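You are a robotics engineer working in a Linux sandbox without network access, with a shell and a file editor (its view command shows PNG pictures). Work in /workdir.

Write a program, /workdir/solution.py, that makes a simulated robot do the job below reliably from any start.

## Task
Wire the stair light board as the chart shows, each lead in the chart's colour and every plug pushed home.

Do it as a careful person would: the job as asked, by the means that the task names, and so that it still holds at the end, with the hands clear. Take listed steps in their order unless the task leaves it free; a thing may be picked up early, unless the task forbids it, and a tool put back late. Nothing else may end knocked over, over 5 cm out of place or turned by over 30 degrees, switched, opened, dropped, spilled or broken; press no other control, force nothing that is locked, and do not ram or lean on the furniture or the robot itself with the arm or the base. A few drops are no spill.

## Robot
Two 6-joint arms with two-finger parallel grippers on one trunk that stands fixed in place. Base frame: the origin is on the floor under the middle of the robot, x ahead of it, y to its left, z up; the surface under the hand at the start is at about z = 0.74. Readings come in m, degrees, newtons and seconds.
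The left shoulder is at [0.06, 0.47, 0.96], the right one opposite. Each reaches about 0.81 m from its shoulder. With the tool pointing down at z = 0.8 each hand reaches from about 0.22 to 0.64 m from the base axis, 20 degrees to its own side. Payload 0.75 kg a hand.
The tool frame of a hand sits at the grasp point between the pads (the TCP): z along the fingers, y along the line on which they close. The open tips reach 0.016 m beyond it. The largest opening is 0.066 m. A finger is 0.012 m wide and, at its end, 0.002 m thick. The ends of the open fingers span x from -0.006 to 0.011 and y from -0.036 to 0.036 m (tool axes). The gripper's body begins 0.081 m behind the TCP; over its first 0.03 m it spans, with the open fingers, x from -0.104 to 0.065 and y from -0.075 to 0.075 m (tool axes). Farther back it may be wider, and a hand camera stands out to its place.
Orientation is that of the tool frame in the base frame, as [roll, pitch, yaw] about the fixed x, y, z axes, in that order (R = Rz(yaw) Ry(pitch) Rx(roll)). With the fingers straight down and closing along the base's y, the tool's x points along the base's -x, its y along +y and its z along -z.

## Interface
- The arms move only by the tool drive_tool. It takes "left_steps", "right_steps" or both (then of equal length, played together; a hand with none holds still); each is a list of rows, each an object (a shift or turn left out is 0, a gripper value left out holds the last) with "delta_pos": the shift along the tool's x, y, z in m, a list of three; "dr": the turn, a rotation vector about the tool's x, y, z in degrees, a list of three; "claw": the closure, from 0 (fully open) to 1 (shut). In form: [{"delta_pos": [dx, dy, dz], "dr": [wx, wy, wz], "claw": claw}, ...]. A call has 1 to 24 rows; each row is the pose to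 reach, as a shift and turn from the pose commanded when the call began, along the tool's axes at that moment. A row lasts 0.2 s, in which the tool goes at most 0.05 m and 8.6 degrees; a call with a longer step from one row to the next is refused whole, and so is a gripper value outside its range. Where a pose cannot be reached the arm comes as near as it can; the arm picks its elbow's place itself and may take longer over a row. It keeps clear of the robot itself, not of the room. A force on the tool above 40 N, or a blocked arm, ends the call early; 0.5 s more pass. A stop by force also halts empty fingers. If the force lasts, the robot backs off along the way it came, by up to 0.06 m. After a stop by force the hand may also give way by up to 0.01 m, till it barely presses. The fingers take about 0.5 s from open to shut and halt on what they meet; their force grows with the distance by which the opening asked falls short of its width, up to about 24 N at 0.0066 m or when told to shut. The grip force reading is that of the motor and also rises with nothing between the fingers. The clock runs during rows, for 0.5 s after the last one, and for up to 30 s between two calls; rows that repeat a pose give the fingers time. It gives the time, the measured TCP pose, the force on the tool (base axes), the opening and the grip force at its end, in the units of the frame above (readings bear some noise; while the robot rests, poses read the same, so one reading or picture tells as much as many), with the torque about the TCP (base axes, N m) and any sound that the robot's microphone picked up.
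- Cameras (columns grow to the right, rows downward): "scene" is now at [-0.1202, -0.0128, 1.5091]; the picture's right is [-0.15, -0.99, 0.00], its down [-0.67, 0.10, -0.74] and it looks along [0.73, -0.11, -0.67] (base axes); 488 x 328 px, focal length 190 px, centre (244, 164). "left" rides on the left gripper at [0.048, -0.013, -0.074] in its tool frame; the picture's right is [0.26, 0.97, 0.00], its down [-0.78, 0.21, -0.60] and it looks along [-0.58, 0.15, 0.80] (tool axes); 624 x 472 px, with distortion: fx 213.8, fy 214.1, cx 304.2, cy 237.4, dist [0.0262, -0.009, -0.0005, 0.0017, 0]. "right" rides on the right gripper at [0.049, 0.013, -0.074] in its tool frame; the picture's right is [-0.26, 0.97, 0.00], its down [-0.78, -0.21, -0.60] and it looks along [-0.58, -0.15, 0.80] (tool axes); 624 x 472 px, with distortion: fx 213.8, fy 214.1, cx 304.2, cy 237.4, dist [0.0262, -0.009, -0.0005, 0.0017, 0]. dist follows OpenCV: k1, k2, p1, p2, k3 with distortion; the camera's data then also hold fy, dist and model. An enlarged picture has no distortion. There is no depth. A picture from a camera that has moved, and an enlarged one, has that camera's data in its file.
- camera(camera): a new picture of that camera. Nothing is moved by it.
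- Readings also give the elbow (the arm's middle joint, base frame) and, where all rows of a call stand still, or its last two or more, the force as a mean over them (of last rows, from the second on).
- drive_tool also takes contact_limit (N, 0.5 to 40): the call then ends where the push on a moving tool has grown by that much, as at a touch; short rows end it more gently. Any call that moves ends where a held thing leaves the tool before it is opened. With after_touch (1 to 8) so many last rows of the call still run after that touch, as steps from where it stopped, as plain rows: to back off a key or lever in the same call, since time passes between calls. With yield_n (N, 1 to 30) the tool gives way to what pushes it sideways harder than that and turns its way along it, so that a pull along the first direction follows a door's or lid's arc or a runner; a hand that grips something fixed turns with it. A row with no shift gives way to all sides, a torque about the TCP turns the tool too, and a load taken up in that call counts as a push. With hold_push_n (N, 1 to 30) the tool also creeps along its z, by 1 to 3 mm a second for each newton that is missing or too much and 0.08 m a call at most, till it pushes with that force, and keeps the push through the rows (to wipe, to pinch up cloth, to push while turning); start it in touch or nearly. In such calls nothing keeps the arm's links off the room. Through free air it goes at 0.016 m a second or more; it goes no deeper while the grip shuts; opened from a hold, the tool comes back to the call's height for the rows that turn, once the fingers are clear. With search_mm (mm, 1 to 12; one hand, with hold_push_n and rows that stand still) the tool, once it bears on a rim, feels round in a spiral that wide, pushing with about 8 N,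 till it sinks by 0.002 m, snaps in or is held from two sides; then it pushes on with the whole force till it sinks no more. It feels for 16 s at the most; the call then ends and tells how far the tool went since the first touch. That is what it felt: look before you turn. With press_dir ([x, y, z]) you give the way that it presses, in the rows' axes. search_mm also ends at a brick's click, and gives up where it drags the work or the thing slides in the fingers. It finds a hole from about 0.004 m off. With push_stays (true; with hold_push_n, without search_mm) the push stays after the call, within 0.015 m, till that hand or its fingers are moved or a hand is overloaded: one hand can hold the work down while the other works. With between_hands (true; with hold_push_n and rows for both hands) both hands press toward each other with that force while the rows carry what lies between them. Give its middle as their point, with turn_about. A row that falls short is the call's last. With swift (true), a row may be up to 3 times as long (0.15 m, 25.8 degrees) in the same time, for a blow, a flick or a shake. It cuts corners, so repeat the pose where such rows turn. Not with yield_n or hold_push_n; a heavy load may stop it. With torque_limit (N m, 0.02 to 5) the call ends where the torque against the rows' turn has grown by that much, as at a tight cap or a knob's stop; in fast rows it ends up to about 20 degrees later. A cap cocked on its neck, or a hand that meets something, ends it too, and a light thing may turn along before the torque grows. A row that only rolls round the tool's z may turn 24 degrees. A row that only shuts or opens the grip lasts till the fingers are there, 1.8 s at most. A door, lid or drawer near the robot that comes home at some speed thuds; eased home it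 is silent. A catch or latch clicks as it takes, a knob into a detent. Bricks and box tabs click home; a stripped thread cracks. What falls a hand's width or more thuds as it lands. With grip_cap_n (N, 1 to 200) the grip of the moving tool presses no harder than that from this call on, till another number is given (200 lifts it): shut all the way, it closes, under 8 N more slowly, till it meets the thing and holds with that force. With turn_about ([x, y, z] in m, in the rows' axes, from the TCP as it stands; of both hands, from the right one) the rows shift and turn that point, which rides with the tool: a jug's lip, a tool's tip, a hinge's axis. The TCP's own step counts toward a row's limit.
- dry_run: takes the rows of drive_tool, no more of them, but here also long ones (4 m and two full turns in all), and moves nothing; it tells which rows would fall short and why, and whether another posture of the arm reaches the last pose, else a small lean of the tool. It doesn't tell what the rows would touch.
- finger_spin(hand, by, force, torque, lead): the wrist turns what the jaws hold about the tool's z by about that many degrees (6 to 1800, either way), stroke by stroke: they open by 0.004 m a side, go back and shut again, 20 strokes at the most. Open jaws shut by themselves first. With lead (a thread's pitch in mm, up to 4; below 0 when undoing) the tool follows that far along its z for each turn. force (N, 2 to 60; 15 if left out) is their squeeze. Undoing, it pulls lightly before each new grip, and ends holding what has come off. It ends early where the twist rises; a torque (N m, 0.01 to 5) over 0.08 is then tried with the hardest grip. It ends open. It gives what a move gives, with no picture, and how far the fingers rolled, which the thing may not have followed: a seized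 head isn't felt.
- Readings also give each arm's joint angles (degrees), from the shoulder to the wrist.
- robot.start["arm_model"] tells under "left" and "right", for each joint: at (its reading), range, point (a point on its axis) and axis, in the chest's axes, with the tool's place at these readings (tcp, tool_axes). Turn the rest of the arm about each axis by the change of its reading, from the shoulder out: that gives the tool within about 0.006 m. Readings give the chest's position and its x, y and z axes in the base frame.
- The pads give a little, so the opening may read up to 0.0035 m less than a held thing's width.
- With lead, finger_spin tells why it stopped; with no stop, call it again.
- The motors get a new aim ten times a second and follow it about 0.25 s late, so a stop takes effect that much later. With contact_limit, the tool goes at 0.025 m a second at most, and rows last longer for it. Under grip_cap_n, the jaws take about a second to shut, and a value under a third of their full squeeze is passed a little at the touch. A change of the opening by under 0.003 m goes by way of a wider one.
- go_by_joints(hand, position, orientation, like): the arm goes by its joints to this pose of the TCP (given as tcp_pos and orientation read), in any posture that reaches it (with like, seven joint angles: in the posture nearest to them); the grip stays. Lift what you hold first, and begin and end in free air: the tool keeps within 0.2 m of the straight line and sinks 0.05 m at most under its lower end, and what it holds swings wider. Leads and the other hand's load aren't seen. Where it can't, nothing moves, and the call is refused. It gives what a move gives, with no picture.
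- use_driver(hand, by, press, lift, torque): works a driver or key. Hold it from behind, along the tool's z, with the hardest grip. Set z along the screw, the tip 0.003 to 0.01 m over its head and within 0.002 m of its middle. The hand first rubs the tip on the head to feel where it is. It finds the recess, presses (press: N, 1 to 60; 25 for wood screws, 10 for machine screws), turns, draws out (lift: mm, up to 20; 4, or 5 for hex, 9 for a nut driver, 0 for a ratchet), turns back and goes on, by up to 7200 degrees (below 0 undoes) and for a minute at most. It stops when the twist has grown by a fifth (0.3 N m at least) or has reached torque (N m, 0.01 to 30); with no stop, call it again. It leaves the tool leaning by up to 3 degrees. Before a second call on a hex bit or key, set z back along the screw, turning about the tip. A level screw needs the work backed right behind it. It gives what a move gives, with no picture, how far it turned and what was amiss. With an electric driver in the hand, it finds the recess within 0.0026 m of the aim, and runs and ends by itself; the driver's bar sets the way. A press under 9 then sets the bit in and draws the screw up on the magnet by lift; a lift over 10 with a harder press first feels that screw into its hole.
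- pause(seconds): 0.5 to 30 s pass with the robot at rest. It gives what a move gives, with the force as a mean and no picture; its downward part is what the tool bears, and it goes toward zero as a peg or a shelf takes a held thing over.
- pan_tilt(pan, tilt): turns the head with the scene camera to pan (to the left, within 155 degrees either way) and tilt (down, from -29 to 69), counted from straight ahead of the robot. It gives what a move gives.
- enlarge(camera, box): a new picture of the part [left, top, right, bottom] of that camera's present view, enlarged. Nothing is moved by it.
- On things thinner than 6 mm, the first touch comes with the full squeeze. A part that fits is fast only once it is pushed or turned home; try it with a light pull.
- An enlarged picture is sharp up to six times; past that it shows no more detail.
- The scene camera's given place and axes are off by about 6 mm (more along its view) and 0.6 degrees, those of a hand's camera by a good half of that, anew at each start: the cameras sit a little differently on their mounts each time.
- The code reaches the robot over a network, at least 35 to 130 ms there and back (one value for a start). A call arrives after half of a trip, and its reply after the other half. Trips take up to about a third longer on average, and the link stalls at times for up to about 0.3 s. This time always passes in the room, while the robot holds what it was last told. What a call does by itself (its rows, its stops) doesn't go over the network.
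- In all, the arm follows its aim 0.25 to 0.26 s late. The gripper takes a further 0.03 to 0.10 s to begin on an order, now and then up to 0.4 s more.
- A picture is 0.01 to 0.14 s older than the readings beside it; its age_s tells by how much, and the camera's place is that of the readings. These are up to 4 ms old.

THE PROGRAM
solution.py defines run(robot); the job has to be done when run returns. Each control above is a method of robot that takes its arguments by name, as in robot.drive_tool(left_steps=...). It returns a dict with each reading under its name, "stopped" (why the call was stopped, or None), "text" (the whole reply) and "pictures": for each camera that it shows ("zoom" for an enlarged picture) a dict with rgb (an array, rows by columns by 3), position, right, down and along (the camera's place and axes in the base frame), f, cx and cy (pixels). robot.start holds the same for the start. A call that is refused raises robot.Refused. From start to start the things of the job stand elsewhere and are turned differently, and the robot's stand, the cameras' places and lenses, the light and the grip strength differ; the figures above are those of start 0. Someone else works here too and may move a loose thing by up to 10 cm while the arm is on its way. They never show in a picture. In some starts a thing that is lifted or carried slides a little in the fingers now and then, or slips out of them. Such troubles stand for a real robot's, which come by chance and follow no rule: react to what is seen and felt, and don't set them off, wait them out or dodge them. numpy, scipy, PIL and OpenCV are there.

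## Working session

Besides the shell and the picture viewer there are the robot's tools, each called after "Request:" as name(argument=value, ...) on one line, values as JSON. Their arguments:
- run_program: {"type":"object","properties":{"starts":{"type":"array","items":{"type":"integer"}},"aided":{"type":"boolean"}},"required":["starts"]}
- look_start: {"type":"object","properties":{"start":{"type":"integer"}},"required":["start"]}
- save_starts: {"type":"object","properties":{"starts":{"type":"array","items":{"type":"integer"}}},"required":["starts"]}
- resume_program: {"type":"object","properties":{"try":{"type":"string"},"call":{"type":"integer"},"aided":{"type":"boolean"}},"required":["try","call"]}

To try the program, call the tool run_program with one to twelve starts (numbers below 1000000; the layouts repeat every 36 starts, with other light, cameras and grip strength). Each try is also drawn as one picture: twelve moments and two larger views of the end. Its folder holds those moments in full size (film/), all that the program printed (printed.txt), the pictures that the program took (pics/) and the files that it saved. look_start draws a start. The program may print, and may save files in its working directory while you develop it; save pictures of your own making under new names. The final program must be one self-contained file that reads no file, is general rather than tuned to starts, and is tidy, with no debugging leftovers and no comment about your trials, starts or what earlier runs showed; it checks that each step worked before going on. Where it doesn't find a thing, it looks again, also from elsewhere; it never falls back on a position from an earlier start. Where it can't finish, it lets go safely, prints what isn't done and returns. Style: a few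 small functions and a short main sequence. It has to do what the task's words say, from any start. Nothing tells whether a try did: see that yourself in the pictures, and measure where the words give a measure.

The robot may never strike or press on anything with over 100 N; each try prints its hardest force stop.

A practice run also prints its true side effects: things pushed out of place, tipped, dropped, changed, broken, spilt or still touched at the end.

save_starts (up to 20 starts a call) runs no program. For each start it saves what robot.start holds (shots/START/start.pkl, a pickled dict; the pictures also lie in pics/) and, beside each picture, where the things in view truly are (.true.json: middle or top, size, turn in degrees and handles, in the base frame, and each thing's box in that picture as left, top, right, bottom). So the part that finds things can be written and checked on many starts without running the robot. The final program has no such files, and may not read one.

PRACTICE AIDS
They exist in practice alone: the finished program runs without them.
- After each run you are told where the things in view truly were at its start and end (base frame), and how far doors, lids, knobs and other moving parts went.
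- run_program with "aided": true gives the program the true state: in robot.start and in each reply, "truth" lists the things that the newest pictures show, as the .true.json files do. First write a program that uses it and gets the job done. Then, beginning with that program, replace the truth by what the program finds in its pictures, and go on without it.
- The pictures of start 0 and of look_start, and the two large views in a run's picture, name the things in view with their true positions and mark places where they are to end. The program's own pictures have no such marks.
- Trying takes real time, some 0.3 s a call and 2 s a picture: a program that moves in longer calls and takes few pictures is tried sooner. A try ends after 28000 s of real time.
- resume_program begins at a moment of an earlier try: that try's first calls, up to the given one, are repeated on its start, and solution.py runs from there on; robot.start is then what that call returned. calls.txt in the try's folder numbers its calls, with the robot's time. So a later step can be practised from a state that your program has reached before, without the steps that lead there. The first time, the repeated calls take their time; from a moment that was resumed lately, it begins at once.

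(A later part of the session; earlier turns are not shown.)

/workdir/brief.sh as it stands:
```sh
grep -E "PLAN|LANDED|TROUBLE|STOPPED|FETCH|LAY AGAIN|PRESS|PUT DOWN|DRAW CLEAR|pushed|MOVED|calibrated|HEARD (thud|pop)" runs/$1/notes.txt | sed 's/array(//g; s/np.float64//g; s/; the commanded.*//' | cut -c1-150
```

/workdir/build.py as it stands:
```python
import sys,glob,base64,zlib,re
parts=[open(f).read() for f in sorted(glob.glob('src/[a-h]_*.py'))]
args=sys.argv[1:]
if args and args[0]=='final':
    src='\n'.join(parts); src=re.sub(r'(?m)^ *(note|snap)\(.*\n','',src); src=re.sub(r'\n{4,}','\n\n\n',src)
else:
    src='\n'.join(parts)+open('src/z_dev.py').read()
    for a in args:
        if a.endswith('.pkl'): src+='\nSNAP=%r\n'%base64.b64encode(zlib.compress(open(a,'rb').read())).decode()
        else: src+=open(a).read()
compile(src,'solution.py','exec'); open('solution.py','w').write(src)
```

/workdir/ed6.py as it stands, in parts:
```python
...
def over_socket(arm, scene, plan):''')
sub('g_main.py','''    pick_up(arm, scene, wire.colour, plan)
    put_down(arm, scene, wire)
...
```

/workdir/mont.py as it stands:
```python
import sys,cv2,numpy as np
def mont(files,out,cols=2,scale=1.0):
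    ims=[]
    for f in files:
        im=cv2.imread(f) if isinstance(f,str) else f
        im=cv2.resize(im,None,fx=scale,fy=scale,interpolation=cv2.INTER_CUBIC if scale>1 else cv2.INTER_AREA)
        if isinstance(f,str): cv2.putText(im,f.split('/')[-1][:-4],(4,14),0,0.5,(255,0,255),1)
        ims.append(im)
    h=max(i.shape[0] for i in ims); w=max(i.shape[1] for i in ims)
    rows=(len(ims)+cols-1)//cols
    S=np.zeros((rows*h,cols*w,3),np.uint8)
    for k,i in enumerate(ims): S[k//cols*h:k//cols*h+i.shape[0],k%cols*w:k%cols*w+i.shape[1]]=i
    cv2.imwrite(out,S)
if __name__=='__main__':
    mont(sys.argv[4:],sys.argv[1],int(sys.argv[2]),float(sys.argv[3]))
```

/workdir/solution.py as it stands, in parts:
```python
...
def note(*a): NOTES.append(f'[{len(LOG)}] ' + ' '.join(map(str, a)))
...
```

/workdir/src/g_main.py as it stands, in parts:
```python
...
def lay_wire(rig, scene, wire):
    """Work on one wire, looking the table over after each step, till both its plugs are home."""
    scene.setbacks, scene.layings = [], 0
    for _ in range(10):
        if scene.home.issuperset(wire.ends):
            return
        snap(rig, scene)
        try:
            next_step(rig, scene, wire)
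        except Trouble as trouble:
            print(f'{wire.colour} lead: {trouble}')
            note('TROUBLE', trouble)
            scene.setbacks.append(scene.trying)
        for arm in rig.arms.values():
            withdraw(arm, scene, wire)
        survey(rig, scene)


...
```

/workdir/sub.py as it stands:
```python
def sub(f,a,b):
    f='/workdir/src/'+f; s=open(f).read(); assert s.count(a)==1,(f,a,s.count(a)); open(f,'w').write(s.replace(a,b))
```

```bash
cd /workdir && cat src/e_plan.py
```

```text
# ---------------------------------------------------------------- planning

PAD, GAP = np.array([0.0025, 0, 0.0105]), 0.02
TETHER, LANDINGS = 0.22, (0.095, 0.12, 0.145)
RISKY, HOPELESS = 10, 25

# Where the free plug's pin hangs when a lead is held by its other plug.
HANG_AHEAD, HANG_DROP = 0.05, 0.215

ANY_ANGLE = range(50, 141, 10)


def block(x, y, z, step=0.01):
    """Points on the faces of a box."""
    ticks = [np.linspace(low, high, 2 + int((high - low) / step)) for low, high in (x, y, z)]
    points = np.stack(np.meshgrid(*ticks), -1).reshape(-1, 3)
    return points[np.any((points == points.min(axis=0)) | (points == points.max(axis=0)), axis=1)]


# The right hand with some room round it: fingers, rail, the two cameras and the body.
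FINGERS = np.array([[x, side * y, 0.016 - t] for t in np.linspace(0, 0.09, 16) for side in (-1, 1)
                    for x in np.linspace(-0.006 - 0.14 * t, 0.011 + 0.12 * t, 4)
                    for y in (GAP / 2, GAP / 2 + 0.002 + 0.41 * t)])
HAND_POINTS = np.concatenate([
    FINGERS, block((-0.039, 0.039), (-0.079, 0.079), (-0.11, -0.077)),
    block((0.035, 0.07), (-0.007, 0.033), (-0.1, -0.068)), block((-0.116, -0.03), (-0.029, 0.029), (-0.135, -0.09)),
    block((-0.045, 0.045), (-0.045, 0.045), (-0.245, -0.11), 0.02)])


class Grasp(NamedTuple):
    """How a hand takes a plug: the way that the fingers cross it and their angle to its pin."""
    cost: float
    hand: str
    across: np.ndarray
    angle: float
    q: np.ndarray


class Plan(NamedTuple):
    """A plug, how it is picked up, how it is held in its socket, and where the lead's other plug is laid."""
    cost: float
    plug: Plug = None
    pick: Grasp = None
    socket: str = None
    seat: Grasp = None
    trail: np.ndarray = None


def best(plans):
    return min(plans, key=lambda plan: plan.cost, default=Plan(np.inf))


def crowding(hand, pose, obstacles):
    """The cost of the hand's being at this pose among the things on the table."""
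    points = apply(pose @ MIRROR[hand], HAND_POINTS) + 0.0015 * UP
    hard, soft, cables = (np.maximum(height_at(heights, points) - points[:, 2], 0) for heights in obstacles)
    return HOPELESS * (hard.max() > 0) + 200 * hard.max() + norm(soft) / 0.05 + min(norm(cables) / 0.015, 12)


def grasp_pose(scene, plug, across, angle):
    """The tool's pose on a plug, a little behind its middle, and how far the floor keeps the pads off its axis."""
    across = unit(across - (across @ plug.way) * plug.way)
    z = np.cos(angle) * plug.way + np.sin(angle) * across
    x = np.sin(angle) * plug.way - np.cos(angle) * across
    axes = np.array([x, np.cross(z, x), z]).T
    pose = frame(plug.middle - 0.005 * plug.way - axes @ PAD, axes)
    floor = min(scene.floor(plug.middle), plug.middle[2] - RADIUS)
    lift = max(0, floor + 0.0005 - apply(pose, FINGERS)[:, 2].min()) / max(0.5, -across[2])
    return shifted(pose, -lift * across), lift


def grasps(scene, hand, plug, obstacles, choices):
    """Those of the choices, each a cost, a way across and an angle, that the hand can take."""
    found, sunk = [], max(0, scene.floor(plug.middle) + RADIUS - plug.middle[2]) * UP
    for cost, across, angle in choices:
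        pose, lift = grasp_pose(scene, plug, across, angle)
        q = inverse(hand, pose)
        if leeway(q) > 4 and lift < 0.0055:
            cost += crowding(hand, shifted(pose, sunk), obstacles) + (lift / 0.0035) ** 4
            cost += (8 / leeway(q)) ** 2 + np.exp(-(q[4] / 0.15) ** 2)
            cost += sum(2 * np.exp(-norm(q - failed) ** 2 / 0.1) for by, failed in scene.setbacks if by == hand)
            found += [Grasp(cost, hand, across, angle, q)] * bool(cost < HOPELESS)
    return found


def upright_grasps(scene, hand, plug, obstacles):
    """The grasps with which a hand can push on a standing plug; best along the arm, where it is stiff."""
    return grasps(scene, hand, plug, obstacles, [
        ((swing / 35) ** 2 + ((angle - 40) / 25) ** 2,
         level(bearing(hand, plug.middle) + np.radians(swing)), np.radians(angle))
        for swing in range(-75, 76, 15) for angle in range(30, 56, 5)])


def picks(scene, hand, plug, obstacles, angles=range(60, 111, 10)):
    """The grasps with which a hand can take a plug that lies, or one that stands in a socket."""
    if stands(plug):
        return upright_grasps(scene, hand, plug, obstacles)
    down = unit(plug.way[2] * plug.way - UP)
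    return grasps(scene, hand, plug, obstacles, [
        ((roll / 16) ** 2, turn(np.radians(roll) * plug.way) @ down, np.radians(angle))
        for roll in (0, -8, 8, -16, 16) for angle in angles])


def heading(grasp):
    """The azimuth in which the cable leaves the hand, counted on through the turns of the wrist."""
    q = grasp.q
    rough = MIRROR[grasp.hand][1, 1] * (q[0] - q[5] - q[3] * np.cos(q[4]))
    return rough + wrapped(azimuth_of(forward(grasp.hand, q)[:3, 1]) - np.pi / 2 - rough)


def pair_up(scene, plug, picks, socket, seats, anchor=None):
    """The pick and the seat that go best together: with little to tip, and no cable wound round the hand."""
    if not picks or not seats:
        return Plan(np.inf)
    tipping = np.abs(np.subtract.outer([g.angle for g in picks], [g.angle for g in seats]))
    costs = np.add.outer([g.cost for g in picks], [g.cost for g in seats])
    costs += (tipping / np.radians(30)) ** 2 + HOPELESS * (tipping > np.radians(51))
    if anchor:
        before, after = (azimuth_of(scene.socket(anchor) - end) for end in (plug.middle, scene.socket(socket)))
        first, last = (np.array([heading(g) for g in group]) for group in (picks, seats))
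        wound = np.subtract.outer(wrapped(before - first) + first + wrapped(after - before), last)
        costs += np.minimum((wound / 2.2) ** 4, 8)
    i, j = np.unravel_index(costs.argmin(), costs.shape)
    return Plan(costs[i, j], plug, picks[i], socket, seats[j])


def openings(scene, sockets, also=()):
    """For each hand and each of the sockets, the grasps with which it could push a plug in there."""
    return [(hand, socket, upright_grasps(scene, hand, scene.seated(socket), scene.obstacles(scene.seated(socket), also)))
            for hand in HANDS for socket in sockets]


def plan_into(scene, plug, openings, obstacles, anchor=None):
    """How a plug best goes through one of the openings."""
    options = {hand: picks(scene, hand, plug, obstacles) for hand in {hand for hand, _, seats in openings if seats}}
    return best(pair_up(scene, plug, options[hand], socket, seats, anchor) for hand, socket, seats in openings if seats)


def lying_at(scene, point, way):
    return Plug(np.r_[point[:2], scene.floor(point) + RADIUS], way)


def roughness(scene, plug, obstacles):
    """The cost of what stands or falls away round a place where a plug is to lie."""
    axes = np.array([plug.way, np.cross(UP, plug.way), UP])
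    around = plug.middle + block((-0.03, 0.03), (-0.02, 0.02), (0, 0), 0.005) @ axes
    heights = np.maximum(height_at(obstacles.hard, around), height_at(obstacles.cables, around))
    steps = np.abs(heights - (plug.middle[2] - RADIUS))
    return np.mean(np.minimum(steps / 0.001, 15)) + HOPELESS * (plug.middle[0] < scene.near_edge())


def entanglement(scene, plug):
    """The cost of laying a plug down on or near the leads that lie on the table."""
    leads = [other.middle - back * other.way for _, other in scene.loose for back in (0, 0.04, 0.08, 0.12)]
    return max((6 * np.exp(-(norm(point - plug.middle) / 0.045) ** 2) for point in leads), default=0)


def trails(scene, socket, other):
    """The cost of each way in which a lead may trail from its first socket, wherever about there its plug lands."""
    onward, ways = openings(scene, [other], [socket]), [level(np.radians(angle)) for angle in range(0, 360, 20)]
    others = np.maximum(scene.obstacles(scene.seated(socket)).soft, scene.cables)
    costs = np.zeros((len(ways), len(LANDINGS)))
    for (i, way), (j, distance) in itertools.product(enumerate(ways), enumerate(LANDINGS)):
        plug = lying_at(scene, scene.socket(socket) + distance * way, way)
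        obstacles = scene.obstacles(plug, [socket])
        crossed = height_at(others, scene.socket(socket) + np.outer(np.linspace(0.02, distance + 0.05, 40), way))
        costs[i, j] = (roughness(scene, plug, obstacles) + entanglement(scene, plug)
                       + 200 * np.mean(np.maximum(crossed - BOARD_Z - 0.015, 0)))
        if costs[i, j] < HOPELESS:
            costs[i, j] += plan_into(scene, plug, onward, obstacles, socket).cost
    costs = np.minimum(costs, HOPELESS) @ [0.25, 0.45, 0.3]
    return list(zip((costs + (np.roll(costs, 1) + np.roll(costs, -1)) / 2) / 4, ways))


def touch_down(scene, socket, seat, trail):
    """Where the pads are when the hanging plug of a lead that is to trail this way touches down."""
    landing = scene.socket(socket) + 0.145 * trail
    return np.r_[landing[:2], scene.floor(landing) + HANG_DROP] - HANG_AHEAD * seat.across


def forward_lean(plug, lead, seat):
    """How much a lead's loop will lean toward the robot; it keeps the bend with which it lay."""
    bend = sum(np.cross(plug.way, other.middle - plug.middle)[2] for other in lead)
    return max(0, np.sign(bend) * seat.across[1])


def plan_first(scene, wire, plugs):
    """How a lead with these plugs best goes into one of the wire's sockets, its other plug being laid down handy."""
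    after = scene.without(plugs)
    options = {socket: trails(after, socket, other) for socket, other in itertools.permutations(wire.ends)}
    side = sum(SOCKETS[end][0] for end in wire.ends)

    def trail_for(socket, seat):
        def strain(way):
            reach = norm(touch_down(scene, socket, seat, way) - shoulder(seat.hand))
            return (angle_between(way, seat.across) / 2) ** 6 + (max(0, reach - 0.68) / 0.025) ** 2

        return min(((cost + strain(way), way) for cost, way in options[socket]), key=lambda option: option[0])

    def rated(plug, socket, seat):
        far_hand = MIRROR[seat.hand][1, 1] * side < -0.01
        near_stand = scene.socket(socket)[0] < STAND_EDGE + 0.09
        return seat._replace(cost=seat.cost + trail_for(socket, seat)[0] + 3 * far_hand
                             + 6 * near_stand * forward_lean(plug, plugs, seat))

    choices = openings(after, wire.ends)
    plan = best(plan_into(scene, plug, [(hand, socket, [rated(plug, socket, seat) for seat in seats])
                                        for hand, socket, seats in choices], scene.obstacles(plug)) for plug in plugs)
    return plan._replace(trail=trail_for(plan.socket, plan.seat)[1]) if plan.seat else plan


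def side_by_side(plug, other):
    return norm(other.middle - plug.middle) < 0.06


def leads_of(plugs):
    """The plugs in groups: those that lie side by side belong to one lead."""
    groups = {tuple(side_by_side(plug, other) for other in plugs) for plug in plugs}
    return [list(itertools.compress(plugs, group)) for group in groups]


def plan_any(scene, plugs):
    """The easiest way to get hold of one of these plugs."""
    return best(Plan(grasp.cost, plug, grasp) for plug in plugs for hand in HANDS
                for grasp in picks(scene, hand, plug, scene.obstacles(plug), ANY_ANGLE))


def plan_rest(scene, arm, wire):
    """Where the held plug is best laid down, its cable toward its other end, to be taken up again for the wire."""
    anchor = scene.anchor(wire)
    centre = scene.socket(anchor) if anchor else apply(arm.pose(), PAD)
    onward = openings(scene, [end for end in wire.ends if end != anchor])
    held = angle_between(arm.held.way, UP)
    angles = [angle for angle in ANY_ANGLE if -6 < angle - np.degrees(held) < 45]
    plans = []
    for distance, way in itertools.product(LANDINGS, map(level, np.radians(range(0, 360, 20)))):
        plug = lying_at(scene, centre + distance * way, way)
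        obstacles = scene.obstacles(plug)
        options = picks(scene, arm.hand, plug, obstacles, angles)
        if options:
            cost = roughness(scene, plug, obstacles)
            cost += min(plan_into(scene, plug, onward, obstacles, anchor).cost, HOPELESS)
            plans += [Plan(cost + grasp.cost + 4 * (grasp.angle - held) ** 2 + norm(grasp.q - arm.joints()), plug, grasp)
                      for grasp in options]
    return best(plans)
```

```bash
cd /workdir && python3 - <<'E'
from sub import sub
sub('g_main.py', """        except Trouble as trouble:
            print(f'{wire.colour} lead: {trouble}')
            note('TROUBLE', trouble)""", """        except (Trouble, ValueError, cv2.error) as trouble:
            print(f'{wire.colour} lead: {trouble}')
            note('TROUBLE', trouble if isinstance(trouble, Trouble) else traceback.format_exc())""")
E
cp -r src old/src_030 && python3 build.py src/x_lim.py && tail -3 solution.py
```

```text
    except Exception: note('CRASH', traceback.format_exc()); print(traceback.format_exc()[-400:])
    finally: dump(); print(sum('TROUBLE' in n for n in NOTES), 'troubles', len(LOG), 'calls', round(time.time() - t), 's')
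MAXTROUBLE, MAXCALLS = 7, 1000
```

Request:
run_program(starts=[13,15,18,21,23,24,28,30,32,34], aided=true)

```text
start 13: the program ran to its end; ended at 1250 s after 686 calls; force stops 1, the hardest at 40 N; side effects: none; picture: runs/030_start13/film.png
truly, at the start (base frame, m): red lead middle [0.506, 0.23, 0.746]; red plug middle [0.428, 0.265, 0.746], turned -94.0 degrees; red plug middle [0.425, 0.223, 0.746], turned -94.0 degrees; red lead middle [0.51, -0.324, 0.743]; red plug middle [0.448, -0.38, 0.746], turned -62.0 degrees; yellow lead middle [0.593, 0.3, 0.743]; yellow plug middle [0.51, 0.299, 0.746], turned -75.0 degrees; yellow plug middle [0.521, 0.259, 0.746], turned -75.0 degrees; yellow lead middle [0.645, -0.273, 0.743]; yellow plug middle [0.567, -0.244, 0.746], turned -96.0 degrees; yellow plug middle [0.563, -0.286, 0.746], turned -96.0 degrees; red lead middle [0.507, 0.411, 0.743]; red plug middle [0.425, 0.428, 0.746], turned -87.0 degrees; red plug middle [0.427, 0.386, 0.746], turned -87.0 degrees; blue lead middle [0.614, -0.404, 0.743]; wiring board middle [0.482, -0.019, 0.767], turned -83.0 degrees
truly, at the end (base frame, m): red lead middle [0.364, 0.016, 0.834]; red plug middle [0.383, 0.065, 0.789], turned -127.0 degrees; red plug middle [0.392, -0.007, 0.789], turned -45.0 degrees; red lead middle [0.487, -0.132, 0.856]; red plug middle [0.454, -0.173, 0.789], turned -74.0 degrees; red plug middle [0.519, -0.146, 0.789], turned 11.0 degrees; yellow lead middle [0.608, -0.004, 0.834]; yellow plug middle [0.566, 0.049, 0.789], turned -153.0 degrees; yellow plug middle [0.58, -0.066, 0.789], turned -14.0 degrees; yellow lead middle [0.557, -0.012, 0.848]; yellow plug middle [0.519, 0.044, 0.789],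 turned -173.0 degrees; yellow plug middle [0.532, -0.072, 0.789], turned -58.0 degrees; red lead middle [0.449, 0.141, 0.844]; red plug middle [0.42, 0.125, 0.789], turned -23.0 degrees; red plug middle [0.489, 0.112, 0.789], turned 12.0 degrees; blue lead middle [0.421, -0.075, 0.856]
red lead: the red plug did not go into supply L
All the leads are plugged home.
1 troubles 686 calls 3452 s

start 15: the program ran to its end; ended at 1080 s after 618 calls; force stops 0; side effects: none; picture: runs/030_start15/film.png
truly, at the start (base frame, m): red lead middle [0.338, 0.311, 0.743]; red plug middle [0.262, 0.346, 0.746], turned -100.0 degrees; red plug middle [0.254, 0.305, 0.746], turned -100.0 degrees; red lead middle [0.329, -0.251, 0.743]; red plug middle [0.259, -0.209, 0.746], turned -110.0 degrees; red plug middle [0.244, -0.248, 0.746], turned -110.0 degrees; yellow lead middle [0.529, 0.419, 0.743]; yellow plug middle [0.447, 0.404, 0.746], turned -64.0 degrees; yellow plug middle [0.465, 0.367, 0.746], turned -64.0 degrees; yellow lead middle [0.416, -0.167, 0.743]; yellow plug middle [0.333, -0.166, 0.746], turned -76.0 degrees; yellow plug middle [0.343, -0.207, 0.746], turned -76.0 degrees; red lead middle [0.584, 0.484, 0.743]; red plug middle [0.501, 0.491, 0.746], turned -80.0 degrees; red plug middle [0.508, 0.45, 0.746], turned -80.0 degrees; blue lead middle [0.402, -0.314, 0.743]
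truly, at the end (base frame, m): red lead middle [0.321, 0.131, 0.852]; red plug middle [0.297, 0.107, 0.789], turned -133.0 degrees; red plug middle [0.304, 0.179, 0.789], turned -85.0 degrees; red lead middle [0.349, -0.051, 0.858]; red plug middle [0.322, -0.069, 0.788], turned -166.0 degrees; red plug middle [0.391, -0.055, 0.789], turned -44.0 degrees; yellow lead middle [0.46, 0.064, 0.834]; yellow plug middle [0.432, 0.129, 0.789], turned -151.0 degrees; yellow plug middle [0.42, 0.014, 0.789], turned -125.0 degrees; yellow lead middle [0.508, 0.064, 0.834]; yellow plug middle [0.48, 0.124, 0.789], turned -157.0 degrees; yellow plug middle [0.468, 0.009, 0.789], turned -18.0 degrees; red lead middle [0.385, 0.233, 0.842]; red plug middle [0.353, 0.23, 0.789], turned -130.0 degrees; red plug middle [0.417, 0.203, 0.789], turned -3.0 degrees; blue lead middle [0.326, 0.025, 0.842]
blue lead: the blue plug is not where it was seen
All the leads are plugged home.
1 troubles 618 calls 3103 s

start 18: the program ran to its end; ended at 941 s after 530 calls; force stops 0; side effects: none; picture: runs/030_start18/film.png
truly, at the start (base frame, m): red lead middle [0.345, 0.357, 0.743]; red plug middle [0.261, 0.339, 0.746], turned -57.0 degrees; red plug middle [0.284, 0.304, 0.746], turned -57.0 degrees; red lead middle [0.401, -0.255, 0.743]; red plug middle [0.32, -0.235, 0.746], turned -89.0 degrees; red plug middle [0.32, -0.277, 0.746], turned -89.0 degrees; yellow lead middle [0.464, 0.436, 0.743]; yellow plug middle [0.38, 0.433, 0.746], turned -73.0 degrees; yellow plug middle [0.392, 0.393, 0.746], turned -73.0 degrees; yellow lead middle [0.525, -0.13, 0.743]; yellow plug middle [0.443, -0.147, 0.746], turned -63.0 degrees; yellow plug middle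 [0.462, -0.185, 0.746], turned -63.0 degrees; red lead middle [0.323, 0.463, 0.743]; red plug middle [0.24, 0.47, 0.746], turned -80.0 degrees; red plug middle [0.247, 0.428, 0.746], turned -80.0 degrees; blue lead middle [0.408, -0.41, 0.743]
truly, at the end (base frame, m): red lead middle [0.307, 0.095, 0.83]; red plug middle [0.289, 0.165, 0.789], turned 178.0 degrees; red plug middle [0.289, 0.092, 0.789], turned -155.0 degrees; red lead middle [0.378, -0.08, 0.863]; red plug middle [0.399, -0.06, 0.789], turned -162.0 degrees; red plug middle [0.332, -0.08, 0.789], turned -41.0 degrees; yellow lead middle [0.5, 0.069, 0.846]; yellow plug middle [0.469, 0.128, 0.789], turned -138.0 degrees; yellow plug middle [0.469, 0.012, 0.789], turned -83.0 degrees; yellow lead middle [0.447, 0.072, 0.852]; yellow plug middle [0.421, 0.128, 0.789], turned -173.0 degrees; yellow plug middle [0.421, 0.012, 0.789], turned -31.0 degrees; red lead middle [0.379, 0.197, 0.859]; red plug middle [0.331, 0.22, 0.789], turned -174.0 degrees; red plug middle [0.399, 0.2, 0.789], turned -138.0 degrees; blue lead middle [0.303, 0.048, 0.829]
All the leads are plugged home.
0 troubles 530 calls 2499 s

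start 21: the program ran to its end; ended at 1507 s after 881 calls; force stops 2, the hardest at 40 N; side effects: none; picture: runs/030_start21/film.png
truly, at the start (base frame, m): red lead middle [0.627, 0.099, 0.743]; red plug middle [0.562, 0.152, 0.746], turned -115.0 degrees; red plug middle [0.544, 0.114, 0.746], turned -115.0 degrees; red lead middle [0.519, -0.419, 0.743]; red plug middle [0.435, -0.418, 0.746], turned -76.0 degrees; red plug middle [0.445, -0.459, 0.746], turned -76.0 degrees; yellow lead middle [0.415, 0.141, 0.743]; yellow plug middle [0.35, 0.192, 0.746], turned -113.0 degrees; yellow plug middle [0.333, 0.154, 0.746], turned -113.0 degrees; yellow lead middle [0.423, -0.351, 0.743]; yellow plug middle [0.343, -0.326, 0.746], turned -92.0 degrees; yellow plug middle [0.341, -0.368, 0.746], turned -92.0 degrees; red lead middle [0.427, 0.281, 0.743]; red plug middle [0.357, 0.326, 0.746], turned -108.0 degrees; red plug middle [0.344, 0.286, 0.746], turned -108.0 degrees; blue plug middle [0.56, -0.517, 0.746], turned -66.0 degrees
truly, at the end (base frame, m): red lead middle [0.478, 0.033, 0.864]; red plug middle [0.433, 0.032, 0.789], turned -132.0 degrees; red plug middle [0.501, 0.015, 0.789], turned -10.0 degrees; red lead middle [0.51, -0.247, 0.815]; red plug middle [0.513, -0.244, 0.789], turned -64.0 degrees; red plug middle [0.447, -0.267, 0.789], turned 45.0 degrees; yellow lead middle [0.563, -0.113, 0.838]; yellow plug middle [0.526, -0.055, 0.789], turned -157.0 degrees; yellow plug middle [0.532, -0.171, 0.789], turned -38.0 degrees; yellow lead middle [0.609, -0.109, 0.846]; yellow plug middle [0.574, -0.053, 0.789], turned -109.0 degrees; yellow plug middle [0.58, -0.169, 0.789], turned -63.0 degrees; red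 lead middle [0.434, -0.054, 0.837]; red plug middle [0.393, -0.025, 0.789], turned -65.0 degrees; red plug middle [0.396, -0.098, 0.789], turned -32.0 degrees; blue lead middle [0.427, -0.173, 0.845]
blue lead: the blue plug was not made out in its socket
blue lead: the blue plug did not go into supply N
red lead: the red plug is not where it was seen
red lead: the plug does not come out
red lead: the red plug is not where it was seen
All the leads are plugged home.
5 troubles 881 calls 3947 s

start 23: the program ran to its end; ended at 1144 s after 612 calls; force stops 0; side effects: none; picture: runs/030_start23/film.png
truly, at the start (base frame, m): red lead middle [0.533, 0.243, 0.743]; red plug middle [0.461, 0.285, 0.746], turned -105.0 degrees; red plug middle [0.45, 0.244, 0.746], turned -105.0 degrees; red lead middle [0.587, -0.291, 0.743]; red plug middle [0.527, -0.284, 0.746], turned -77.0 degrees; red plug middle [0.536, -0.325, 0.746], turned -78.0 degrees; yellow lead middle [0.368, 0.277, 0.743]; yellow plug middle [0.291, 0.286, 0.746], turned -91.0 degrees; yellow plug middle [0.29, 0.244, 0.746], turned -91.0 degrees; yellow lead middle [0.439, -0.274, 0.743]; yellow plug middle [0.379, -0.216, 0.746], turned -119.0 degrees; yellow plug middle [0.358, -0.252, 0.746], turned -119.0 degrees; red lead middle [0.457, 0.306, 0.743]; red plug middle [0.391, 0.332, 0.746], turned -117.0 degrees; red plug middle [0.372, 0.295, 0.746], turned -117.0 degrees; blue lead middle [0.476, -0.368, 0.743]
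truly, at the end (base frame, m): red lead middle [0.387, 0.131, 0.846]; red plug middle [0.414, 0.154, 0.789], turned -137.0 degrees; red plug middle [0.349, 0.179, 0.789], turned -141.0 degrees; red lead middle [0.34, -0.12, 0.84]; red plug middle [0.392, -0.105, 0.788], turned -29.0 degrees; red plug middle [0.323, -0.119, 0.789], turned 163.0 degrees; yellow lead middle [0.46, 0.024, 0.83]; yellow plug middle [0.43, 0.08, 0.789], turned -145.0 degrees; yellow plug middle [0.42, -0.036, 0.789], turned 3.0 degrees; yellow lead middle [0.507, 0.014, 0.84]; yellow plug middle [0.478, 0.076, 0.789], turned -177.0 degrees; yellow plug middle [0.467, -0.04, 0.789], turned -50.0 degrees; red lead middle [0.267, 0.098, 0.834]; red plug middle [0.295, 0.056, 0.789], turned -142.0 degrees; red plug middle [0.302, 0.128, 0.789], turned -10.0 degrees; blue lead middle [0.275, -0.019, 0.859]
blue lead: the blue plug did not go into supply N
All the leads are plugged home.
1 troubles 612 calls 3070 s

start 24: the program ran to its end; ended at 1315 s after 747 calls; force stops 2, the hardest at 40 N; side effects: none; picture: runs/030_start24/film.png
truly, at the start (base frame, m): red lead middle [0.625, 0.165, 0.743]; red plug middle [0.558, 0.189, 0.746], turned -98.0 degrees; red plug middle [0.552, 0.148, 0.746], turned -98.0 degrees; red plug middle [0.509, -0.367, 0.746], turned -103.0 degrees; red plug middle [0.5, -0.408, 0.746], turned -103.0 degrees; yellow lead middle [0.464, 0.216, 0.743]; yellow plug middle [0.385, 0.243, 0.746], turned -94.0 degrees; yellow plug middle [0.382, 0.202, 0.746], turned -94.0 degrees; yellow lead middle [0.5, -0.319, 0.743]; yellow plug middle [0.417, -0.309, 0.746], turned -82.0 degrees; yellow plug middle [0.423, -0.351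, 0.746], turned -82.0 degrees; blue plug middle [0.545, -0.512, 0.746], turned -117.0 degrees; wiring board middle [0.487, -0.08, 0.767], turned -90.0 degrees
truly, at the end (base frame, m): red lead middle [0.454, 0.048, 0.84]; red plug middle [0.51, 0.049, 0.788], turned -7.0 degrees; red plug middle [0.443, 0.07, 0.789], turned -113.0 degrees; red lead middle [0.487, -0.232, 0.864]; red plug middle [0.509, -0.211, 0.789], turned -166.0 degrees; red plug middle [0.442, -0.23, 0.789], turned -80.0 degrees; yellow lead middle [0.611, -0.081, 0.846]; yellow plug middle [0.579, -0.023, 0.789], turned -124.0 degrees; yellow plug middle [0.579, -0.139, 0.789], turned -20.0 degrees; yellow lead middle [0.562, -0.077, 0.847]; yellow plug middle [0.531, -0.023, 0.789], turned -102.0 degrees; yellow plug middle [0.531, -0.139, 0.789], turned -35.0 degrees; red lead middle [0.438, -0.023, 0.837]; red plug middle [0.399, 0.015, 0.789], turned -132.0 degrees; red plug middle [0.399, -0.058, 0.789], turned -22.0 degrees; blue lead middle [0.424, -0.134, 0.852]
red lead: the red plug has slipped in the fingers
red lead: the fingers cannot get at the red plug
All the leads are plugged home.
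2 troubles 747 calls 3580 s

start 28: the program ran to its end; ended at 946 s after 553 calls; force stops 0; side effects: none; picture: runs/030_start28/film.png
truly, at the start (base frame, m): red lead middle [0.592, 0.292, 0.743]; red plug middle [0.508, 0.301, 0.746], turned -82.0 degrees; red plug middle [0.515, 0.26, 0.746], turned -82.0 degrees; red lead middle [0.472, -0.292, 0.743]; red plug middle [0.393, -0.263, 0.746], turned -96.0 degrees; red plug middle [0.389, -0.305, 0.746], turned -96.0 degrees; yellow lead middle [0.493, 0.293, 0.743]; yellow plug middle [0.412, 0.316, 0.746], turned -91.0 degrees; yellow plug middle [0.412, 0.274, 0.746], turned -91.0 degrees; yellow lead middle [0.558, -0.233, 0.743]; yellow plug middle [0.48, -0.203, 0.746], turned -96.0 degrees; yellow plug middle [0.476, -0.245, 0.746], turned -96.0 degrees; red lead middle [0.446, 0.386, 0.743]; red plug middle [0.363, 0.397, 0.746], turned -83.0 degrees; red plug middle [0.368, 0.356, 0.746], turned -83.0 degrees; blue lead middle [0.655, -0.402, 0.743]
truly, at the end (base frame, m): red lead middle [0.492, 0.188, 0.846]; red plug middle [0.428, 0.184, 0.789], turned -151.0 degrees; red plug middle [0.496, 0.167, 0.789], turned -115.0 degrees; red lead middle [0.486, -0.109, 0.865]; red plug middle [0.508, -0.093, 0.789], turned -144.0 degrees; red plug middle [0.442, -0.116, 0.788], turned -53.0 degrees; yellow lead middle [0.556, 0.039, 0.843]; yellow plug middle [0.521, 0.096, 0.789], turned -151.0 degrees; yellow plug middle [0.527, -0.02, 0.789], turned -8.0 degrees; yellow lead middle [0.606, 0.042, 0.838]; yellow plug middle [0.569, 0.098, 0.789], turned -153.0 degrees; yellow plug middle [0.575, -0.018, 0.789], turned -26.0 degrees; red lead middle [0.4, 0.096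, 0.86]; red plug middle [0.391, 0.054, 0.789], turned -135.0 degrees; red plug middle [0.388, 0.127, 0.789], turned -37.0 degrees; blue lead middle [0.432, -0.025, 0.843]
All the leads are plugged home.
0 troubles 553 calls 2647 s

start 30: the program ran to its end; ended at 1539 s after 788 calls; force stops 1, the hardest at 40 N; side effects: none; picture: runs/030_start30/film.png
truly, at the start (base frame, m): red lead middle [0.576, 0.153, 0.743]; red plug middle [0.522, 0.191, 0.746], turned -121.0 degrees; red plug middle [0.5, 0.155, 0.746], turned -121.0 degrees; red lead middle [0.375, -0.35, 0.748]; red plug middle [0.291, -0.347, 0.746], turned -74.0 degrees; red plug middle [0.303, -0.388, 0.746], turned -74.0 degrees; yellow lead middle [0.47, 0.228, 0.743]; yellow plug middle [0.387, 0.222, 0.746], turned -71.0 degrees; yellow plug middle [0.401, 0.182, 0.746], turned -71.0 degrees; yellow lead middle [0.468, -0.382, 0.743]; yellow plug middle [0.4, -0.334, 0.746], turned -111.0 degrees; yellow plug middle [0.385, -0.373, 0.746], turned -111.0 degrees; red lead middle [0.563, 0.328, 0.743]; blue lead middle [0.496, -0.481, 0.743]; blue plug middle [0.413, -0.492, 0.746], turned -68.0 degrees; blue plug middle [0.429, -0.531, 0.746], turned -68.0 degrees
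truly, at the end (base frame, m): red lead middle [0.456, 0.075, 0.853]; red plug middle [0.466, 0.065, 0.789], turned -167.0 degrees; red plug middle [0.4, 0.088, 0.789], turned -116.0 degrees; red lead middle [0.407, -0.195, 0.85]; red plug middle [0.386, -0.212, 0.789], turned 153.0 degrees; red plug middle [0.454, -0.195, 0.788], turned -34.0 degrees; yellow lead middle [0.565, -0.069, 0.839]; yellow plug middle [0.533, -0.011, 0.789], turned -141.0 degrees; yellow plug middle [0.527, -0.126, 0.789], turned -31.0 degrees; yellow lead middle [0.49, -0.062, 0.846]; yellow plug middle [0.485, -0.009, 0.789], turned -55.0 degrees; yellow plug middle [0.479, -0.124, 0.789], turned 49.0 degrees; red lead middle [0.379, -0.012, 0.847]; red plug middle [0.351, -0.038, 0.789], turned -138.0 degrees; red plug middle [0.355, 0.035, 0.789], turned -97.0 degrees; blue lead middle [0.342, -0.11, 0.866]
yellow lead: stopped in row 21 (right hand): the force on the tool passed its limit at 40 N (the readings are from after the stop); the commanded pose is now the measured one
red lead: the red plug did not go into downstairs COM
All the leads are plugged home.
2 troubles 788 calls 4158 s

start 32: the program ran to its end; ended at 424 s after 214 calls; force stops 0; side effects: none; picture: runs/030_start32/film.png
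truly, at the start (base frame, m): red lead middle [0.4, 0.318, 0.743]; red plug middle [0.321, 0.291, 0.746], turned -57.0 degrees; red plug middle [0.344, 0.256, 0.746], turned -57.0 degrees; red lead middle [0.579, -0.243, 0.743]; red plug middle [0.496, -0.257, 0.746], turned -65.0 degrees; yellow lead middle [0.536, 0.403, 0.743]; yellow plug middle [0.453, 0.395, 0.746], turned -70.0 degrees; yellow plug middle [0.467, 0.356, 0.746], turned -70.0 degrees; yellow lead middle [0.374, -0.268, 0.744]; yellow plug middle [0.307, -0.219, 0.746], turned -111.0 degrees; yellow plug middle [0.29, -0.258, 0.746], turned -111.0 degrees; red lead middle [0.405, 0.41, 0.743]; red plug middle [0.324, 0.413, 0.746], turned -82.0 degrees; red plug middle [0.329, 0.371, 0.746], turned -82.0 degrees; blue lead middle [0.371, -0.295, 0.744]; blue plug middle [0.292, -0.33, 0.746], turned -52.0 degrees
truly, at the end (base frame, m): red lead middle [0.4, 0.318, 0.743]; red plug middle [0.321, 0.291, 0.746], turned -57.0 degrees; red plug middle [0.344, 0.256, 0.746], turned -57.0 degrees; red lead middle [0.579, -0.243, 0.743]; red plug middle [0.496, -0.257, 0.746], turned -65.0 degrees; red plug middle [0.514, -0.295, 0.746], turned -66.0 degrees; yellow lead middle [0.536, 0.403, 0.743]; yellow plug middle [0.453, 0.395, 0.746], turned -70.0 degrees; yellow plug middle [0.467, 0.356, 0.746], turned -70.0 degrees; yellow lead middle [0.499, 0.025, 0.846]; yellow plug middle [0.468, 0.082, 0.789], turned -158.0 degrees; yellow plug middle [0.468, -0.034, 0.789], turned -34.0 degrees; red lead middle [0.405, 0.41, 0.743]; red plug middle [0.324, 0.413, 0.746], turned -82.0 degrees; red plug middle [0.329, 0.371, 0.746], turned -82.0 degrees; blue lead middle [0.367, -0.289, 0.753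]
blue lead: the blue plug is not where it was seen
blue lead: the blue plug is not where it was seen
blue lead: the blue plug is not where it was seen
blue lead: the blue plug is not where it was seen
blue lead: the blue plug is not where it was seen
blue lead: the blue plug is not where it was seen
blue lead: the blue plug is not where it was seen
~~~~~~~~^^^^^^^^^^^^^^^^^^
  File "solution.py", line 1666, in lay_wire
    snap(rig, scene)
    ~~~~^^^^^^^^^^^^
  File "solution.py", line 1751, in snap
    if sum('TROUBLE' in n for n in NOTES) >= MAXTROUBLE or len(LOG) > MAXCALLS: raise SystemError('dev limit')
                                                                                ^^^^^^^^^^^^^^^^^^^^^^^^^^^^^^
SystemError: dev limit

8 troubles 214 calls 1285 s

start 34: the program ran to its end; ended at 980 s after 575 calls; force stops 0; side effects: none; picture: runs/030_start34/film.png
truly, at the start (base frame, m): red lead middle [0.485, 0.315, 0.743]; red plug middle [0.409, 0.351, 0.746], turned -101.0 degrees; red plug middle [0.401, 0.31, 0.746], turned -101.0 degrees; red lead middle [0.647, -0.243, 0.743]; red plug middle [0.565, -0.226, 0.746], turned -87.0 degrees; red plug middle [0.567, -0.268, 0.746], turned -87.0 degrees; yellow lead middle [0.682, 0.411, 0.743]; yellow plug middle [0.599, 0.413, 0.746], turned -77.0 degrees; yellow plug middle [0.608, 0.373, 0.746], turned -77.0 degrees; yellow lead middle [0.49, -0.14, 0.743]; yellow plug middle [0.407, -0.15, 0.746], turned -69.0 degrees; yellow plug middle [0.422, -0.189, 0.746], turned -69.0 degrees; red lead middle [0.574, 0.544, 0.743]; blue lead middle [0.57, -0.39, 0.743]; blue plug middle [0.487, -0.379, 0.746], turned -112.0 degrees; wiring board middle [0.502, 0.092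, 0.767], turned -87.0 degrees
truly, at the end (base frame, m): red lead middle [0.441, 0.131, 0.833]; red plug middle [0.413, 0.11, 0.789], turned -111.0 degrees; red plug middle [0.409, 0.182, 0.789], turned -82.0 degrees; red lead middle [0.51, -0.059, 0.863]; red plug middle [0.531, -0.037, 0.789], turned -158.0 degrees; red plug middle [0.464, -0.06, 0.789], turned -52.0 degrees; yellow lead middle [0.622, 0.095, 0.852]; yellow plug middle [0.591, 0.155, 0.789], turned -126.0 degrees; yellow plug middle [0.597, 0.039, 0.789], turned -73.0 degrees; yellow lead middle [0.579, 0.097, 0.841]; yellow plug middle [0.543, 0.152, 0.789], turned -147.0 degrees; yellow plug middle [0.549, 0.036, 0.789], turned -21.0 degrees; red lead middle [0.494, 0.237, 0.866]; red plug middle [0.449, 0.24, 0.789], turned -110.0 degrees; red plug middle [0.517, 0.223, 0.789], turned -13.0 degrees; blue lead middle [0.456, 0.03, 0.833]
All the leads are plugged home.
0 troubles 575 calls 2575 s
```

```bash
cd /workdir && grep -n -E "PLAN|locate|TROUBLE|FETCH|snap" runs/030_start32/notes.txt | cut -c1-220 | tail -32; cat t33.py; cat odd.sh
```

```text
47:[132] snap 10 loose 2 standing 2 home t 224.8
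48:[132] PLAN 2.8 right [ 0.305 -0.323  0.746] th70 g0 (0.3) -> lamp N b40 sw15 (1.4) L[ -5. -31.]
49:[135] locate [0. 0. 0.] [-0.96 -0.26  0.  ] 0.0 TRUE d[-68.   6.  -3.] z0.749 tilt 73/90
50:[135] TROUBLE the blue plug is not where it was seen
52:[143] snap 10 loose 2 standing 2 home t 252.2
53:[143] PLAN 3.5 right [ 0.331 -0.356  0.746] th60 g0 (1.6) -> lamp N b40 sw15 (1.4) L[ -5. -31.]
54:[146] locate [  9.1 -17.7  -0.7] [-0.04  1.    0.01] 0.92 TRUE d[-47. -14.  -4.] z0.749 tilt 73/91
55:[149] locate [ 0.   0.  -0.2] [-0.04  1.   -0.  ] 0.0 TRUE d[ 55. -28.  -4.] z0.749 tilt 73/90
56:[149] TROUBLE the blue plug is not where it was seen
58:[157] snap 10 loose 2 standing 2 home t 289.8
59:[157] PLAN 3.7 right [ 0.314 -0.373  0.746] th80 g0 (0.4) -> lamp N b40 sw15 (1.4) L[ -5. -31.]
60:[160] locate [0. 0. 0.] [ 0.63 -0.78 -0.  ] 0.0 TRUE d[-18. -61.  -3.] z0.749 tilt 73/90
61:[160] TROUBLE the blue plug is not where it was seen
63:[168] snap 10 loose 2 standing 2 home t 311.8
64:[168] PLAN 3.0 right [ 0.322 -0.357  0.746] th70 g0 (0.6) -> lamp N b40 sw15 (1.4) L[ -5. -31.]
65:[171] locate [0. 0. 0.] [-0.66 -0.75  0.  ] 0.0 TRUE d[-68.  -1.  -3.] z0.749 tilt 73/90
66:[171] TROUBLE the blue plug is not where it was seen
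68:[179] snap 10 loose 2 standing 2 home t 334.1
69:[179] PLAN 3.0 right [ 0.351 -0.321  0.746] th70 g0 (0.5) -> lamp N b40 sw15 (1.4) L[ -5. -31.]
70:[183] locate [0. 0. 0.] [-0.9   0.43  0.  ] 0.0 TRUE d[-39.  42.  -3.] z0.749 tilt 73/90
71:[183] TROUBLE the blue plug is not where it was seen
73:[191] snap 10 loose 2 standing 2 home t 363.0
74:[191] PLAN 4.0 right [ 0.338 -0.36   0.746] th60 g0 (2.1) -> lamp N b40 sw15 (1.4) L[ -5. -31.]
75:[195] locate [ 7.5 -0.2 10. ] [-0.26 -0.02 -0.97] 0.16 TRUE d[-43.  21.   5.] z0.749 tilt 73/15
76:[195] TROUBLE the blue plug is not where it was seen
78:[203] snap 10 loose 2 standing 2 home t 391.8
79:[203] PLAN 4.3 right [ 0.337 -0.317  0.746] th90 g0 (0.1) -> lamp N b40 sw15 (1.4) L[ -5. -31.]
80:[206] locate [0. 0. 0.] [-0.97  0.23 -0.  ] 0.0 TRUE d[-49.  31.  -3.] z0.749 tilt 73/90
81:[206] TROUBLE the blue plug is not where it was seen
91:    snap(rig, scene)
93:  File "solution.py", line 1751, in snap
94:    if sum('TROUBLE' in n for n in NOTES) >= MAXTROUBLE or len(LOG) > MAXCALLS: raise SystemError('dev limit')
exec(open('dev.py').read())
ims=[]
for a in sys.argv[1:]:
    tag,ns=a.split(':'); d=glob.glob('runs/'+tag)[0]; V=loadviews(d)
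    ims+=[label(v.rgb[:,:,::-1],tag[4:]+' %d'%v.n) for v in V if v.n in map(int,ns.split(','))]
sheet(ims,'v/a.png',3,600)
for s in "$@"; do echo "== $s"; sh brief.sh $s | grep -vE "pushed True 1[2-6]|calibrated" | awk '{ if ($2=="PLAN" && $3+0<9 && $3!="NONE") next; if ($2=="LANDED" && $3!="None") next; print}' | cut -c1-135; done
```

```bash
cd /workdir && python3 t33.py 030_start32:127,129,135,146,149,160,171,183,195 && cat dev.py | head -60
```

```text
import json,pickle,glob,sys,os,time
for _f in sorted(glob.glob('/workdir/src/[a-h]_*.py')): exec(compile(open(_f).read(),_f,'exec'))
from mont import mont
np.set_printoptions(precision=4,suppress=True,linewidth=200)
def loadpic(f):
    p=json.load(open(f[:-4]+'.json')); p={k:(np.array(v) if isinstance(v,list) else v) for k,v in p.items()}; p['rgb']=cv2.imread(f)[:,:,::-1].copy(); return p
def loadview(f):
    p=loadpic(f); return View(p,camera_pose(p))
def draw(view,plugs,k=2,im=None):
    if im is None: im=cv2.resize(view.rgb[:,:,::-1],None,fx=k,fy=k,interpolation=cv2.INTER_CUBIC)
    for plug in plugs:
        o,n=silhouette(view,plug); px=view.project(plug.middle+o)
        for u in np.r_[px,view.project(plug.tip[None]),view.project((plug.middle-plug.way*(BODY/2+0.01))[None])]:
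            if np.abs(u).max()<5000: cv2.circle(im,tuple(np.round((u+0.5)*k-0.5).astype(int)),1,(0,255,0),-1)
    return im
def loadviews(d):
    out=[]
    for n,j,pose,f,c in pickle.load(open(d+'/views.pkl','rb')):
        v=View.__new__(View); v.rgb=cv2.imdecode(j,1); v.pose=pose; v.f=f; v.centre=c; v.n=n; out.append(v)
    return out
def sheet(ims,name,cols=3,w=624):
    ims=[cv2.resize(i,(w,int(w*i.shape[0]/i.shape[1])),interpolation=cv2.INTER_AREA) for i in ims]
    h=max(i.shape[0] for i in ims); S=np.zeros((h*((len(ims)+cols-1)//cols),w*cols,3),np.uint8)
    for k,i in enumerate(ims): S[h*(k//cols):h*(k//cols)+i.shape[0],w*(k%cols):w*(k%cols)+w]=i
    cv2.imwrite(name,S)
def label(im,t):
    im=np.ascontiguousarray(im); cv2.putText(im,str(t),(5,int(im.shape[1]/25)),0,im.shape[1]/800,(255,0,255),max(1,im.shape[1]//400)); return im
def jac(hand,q):
    P=forward(hand,q); J=np.zeros((6,6))
    for j in range(6):
        Q=forward(hand,q+1e-5*np.eye(6)[j]); J[:3,j]=(Q[:3,3]-P[:3,3])/1e-5; J[3:,j]=turn_of(Q[:3,:3]@P[:3,:3].T)/1e-5
    return J
def rpose(r,h): return frame(r[h+'_tcp_pos'],Rotation.from_euler('xyz',r[h+'_orientation'],degrees=True).as_matrix())

def toolpose(d,n,hand,snapf):
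    st=pickle.load(open(snapf,'rb'))['arms'][hand]; L=pickle.load(open(d+'/log.pkl','rb'))
    r=[l[2] for l in L[:n] if hand+'_tcp_pos' in l[2]][-1]; q=np.radians(np.delete(r[hand+'_joint angles'],2))
    return forward(hand,q+st['offsets'])@inv(forward(hand,q))@rpose(r,hand)
def loadrun(tag):
    d=sorted(glob.glob('/workdir/runs/'+tag+'*'))[0]
    L=pickle.load(open(d+'/log.pkl','rb')); S=pickle.load(open(d+'/snaps.pkl','rb')); V={v.n:v for v in loadviews(d)}
    return d,L,S,V
def rich(x):
    if isinstance(x, tuple): return tuple(map(rich, x[1])) if x[0] == 'tuple' else globals()[x[0]](*map(rich, x[1]))
    if isinstance(x, list): return [rich(y) for y in x]
    if isinstance(x, dict): return {k: rich(v) for k, v in x.items()}
    return x
def state(S,n=None):
    k=max([k for k in S if n is None or k<=n] or [min(S)]); st=rich(pickle.loads(S[k])); sc=Scene.__new__(Scene); sc.__dict__.update(st['scene']); return st,sc
def tool_of(st,L,v):
    h=L[v.n-1][1]['camera']; a=st['arms'][h]; return h,v.pose@inv(a['camera']@a['mount'])
```

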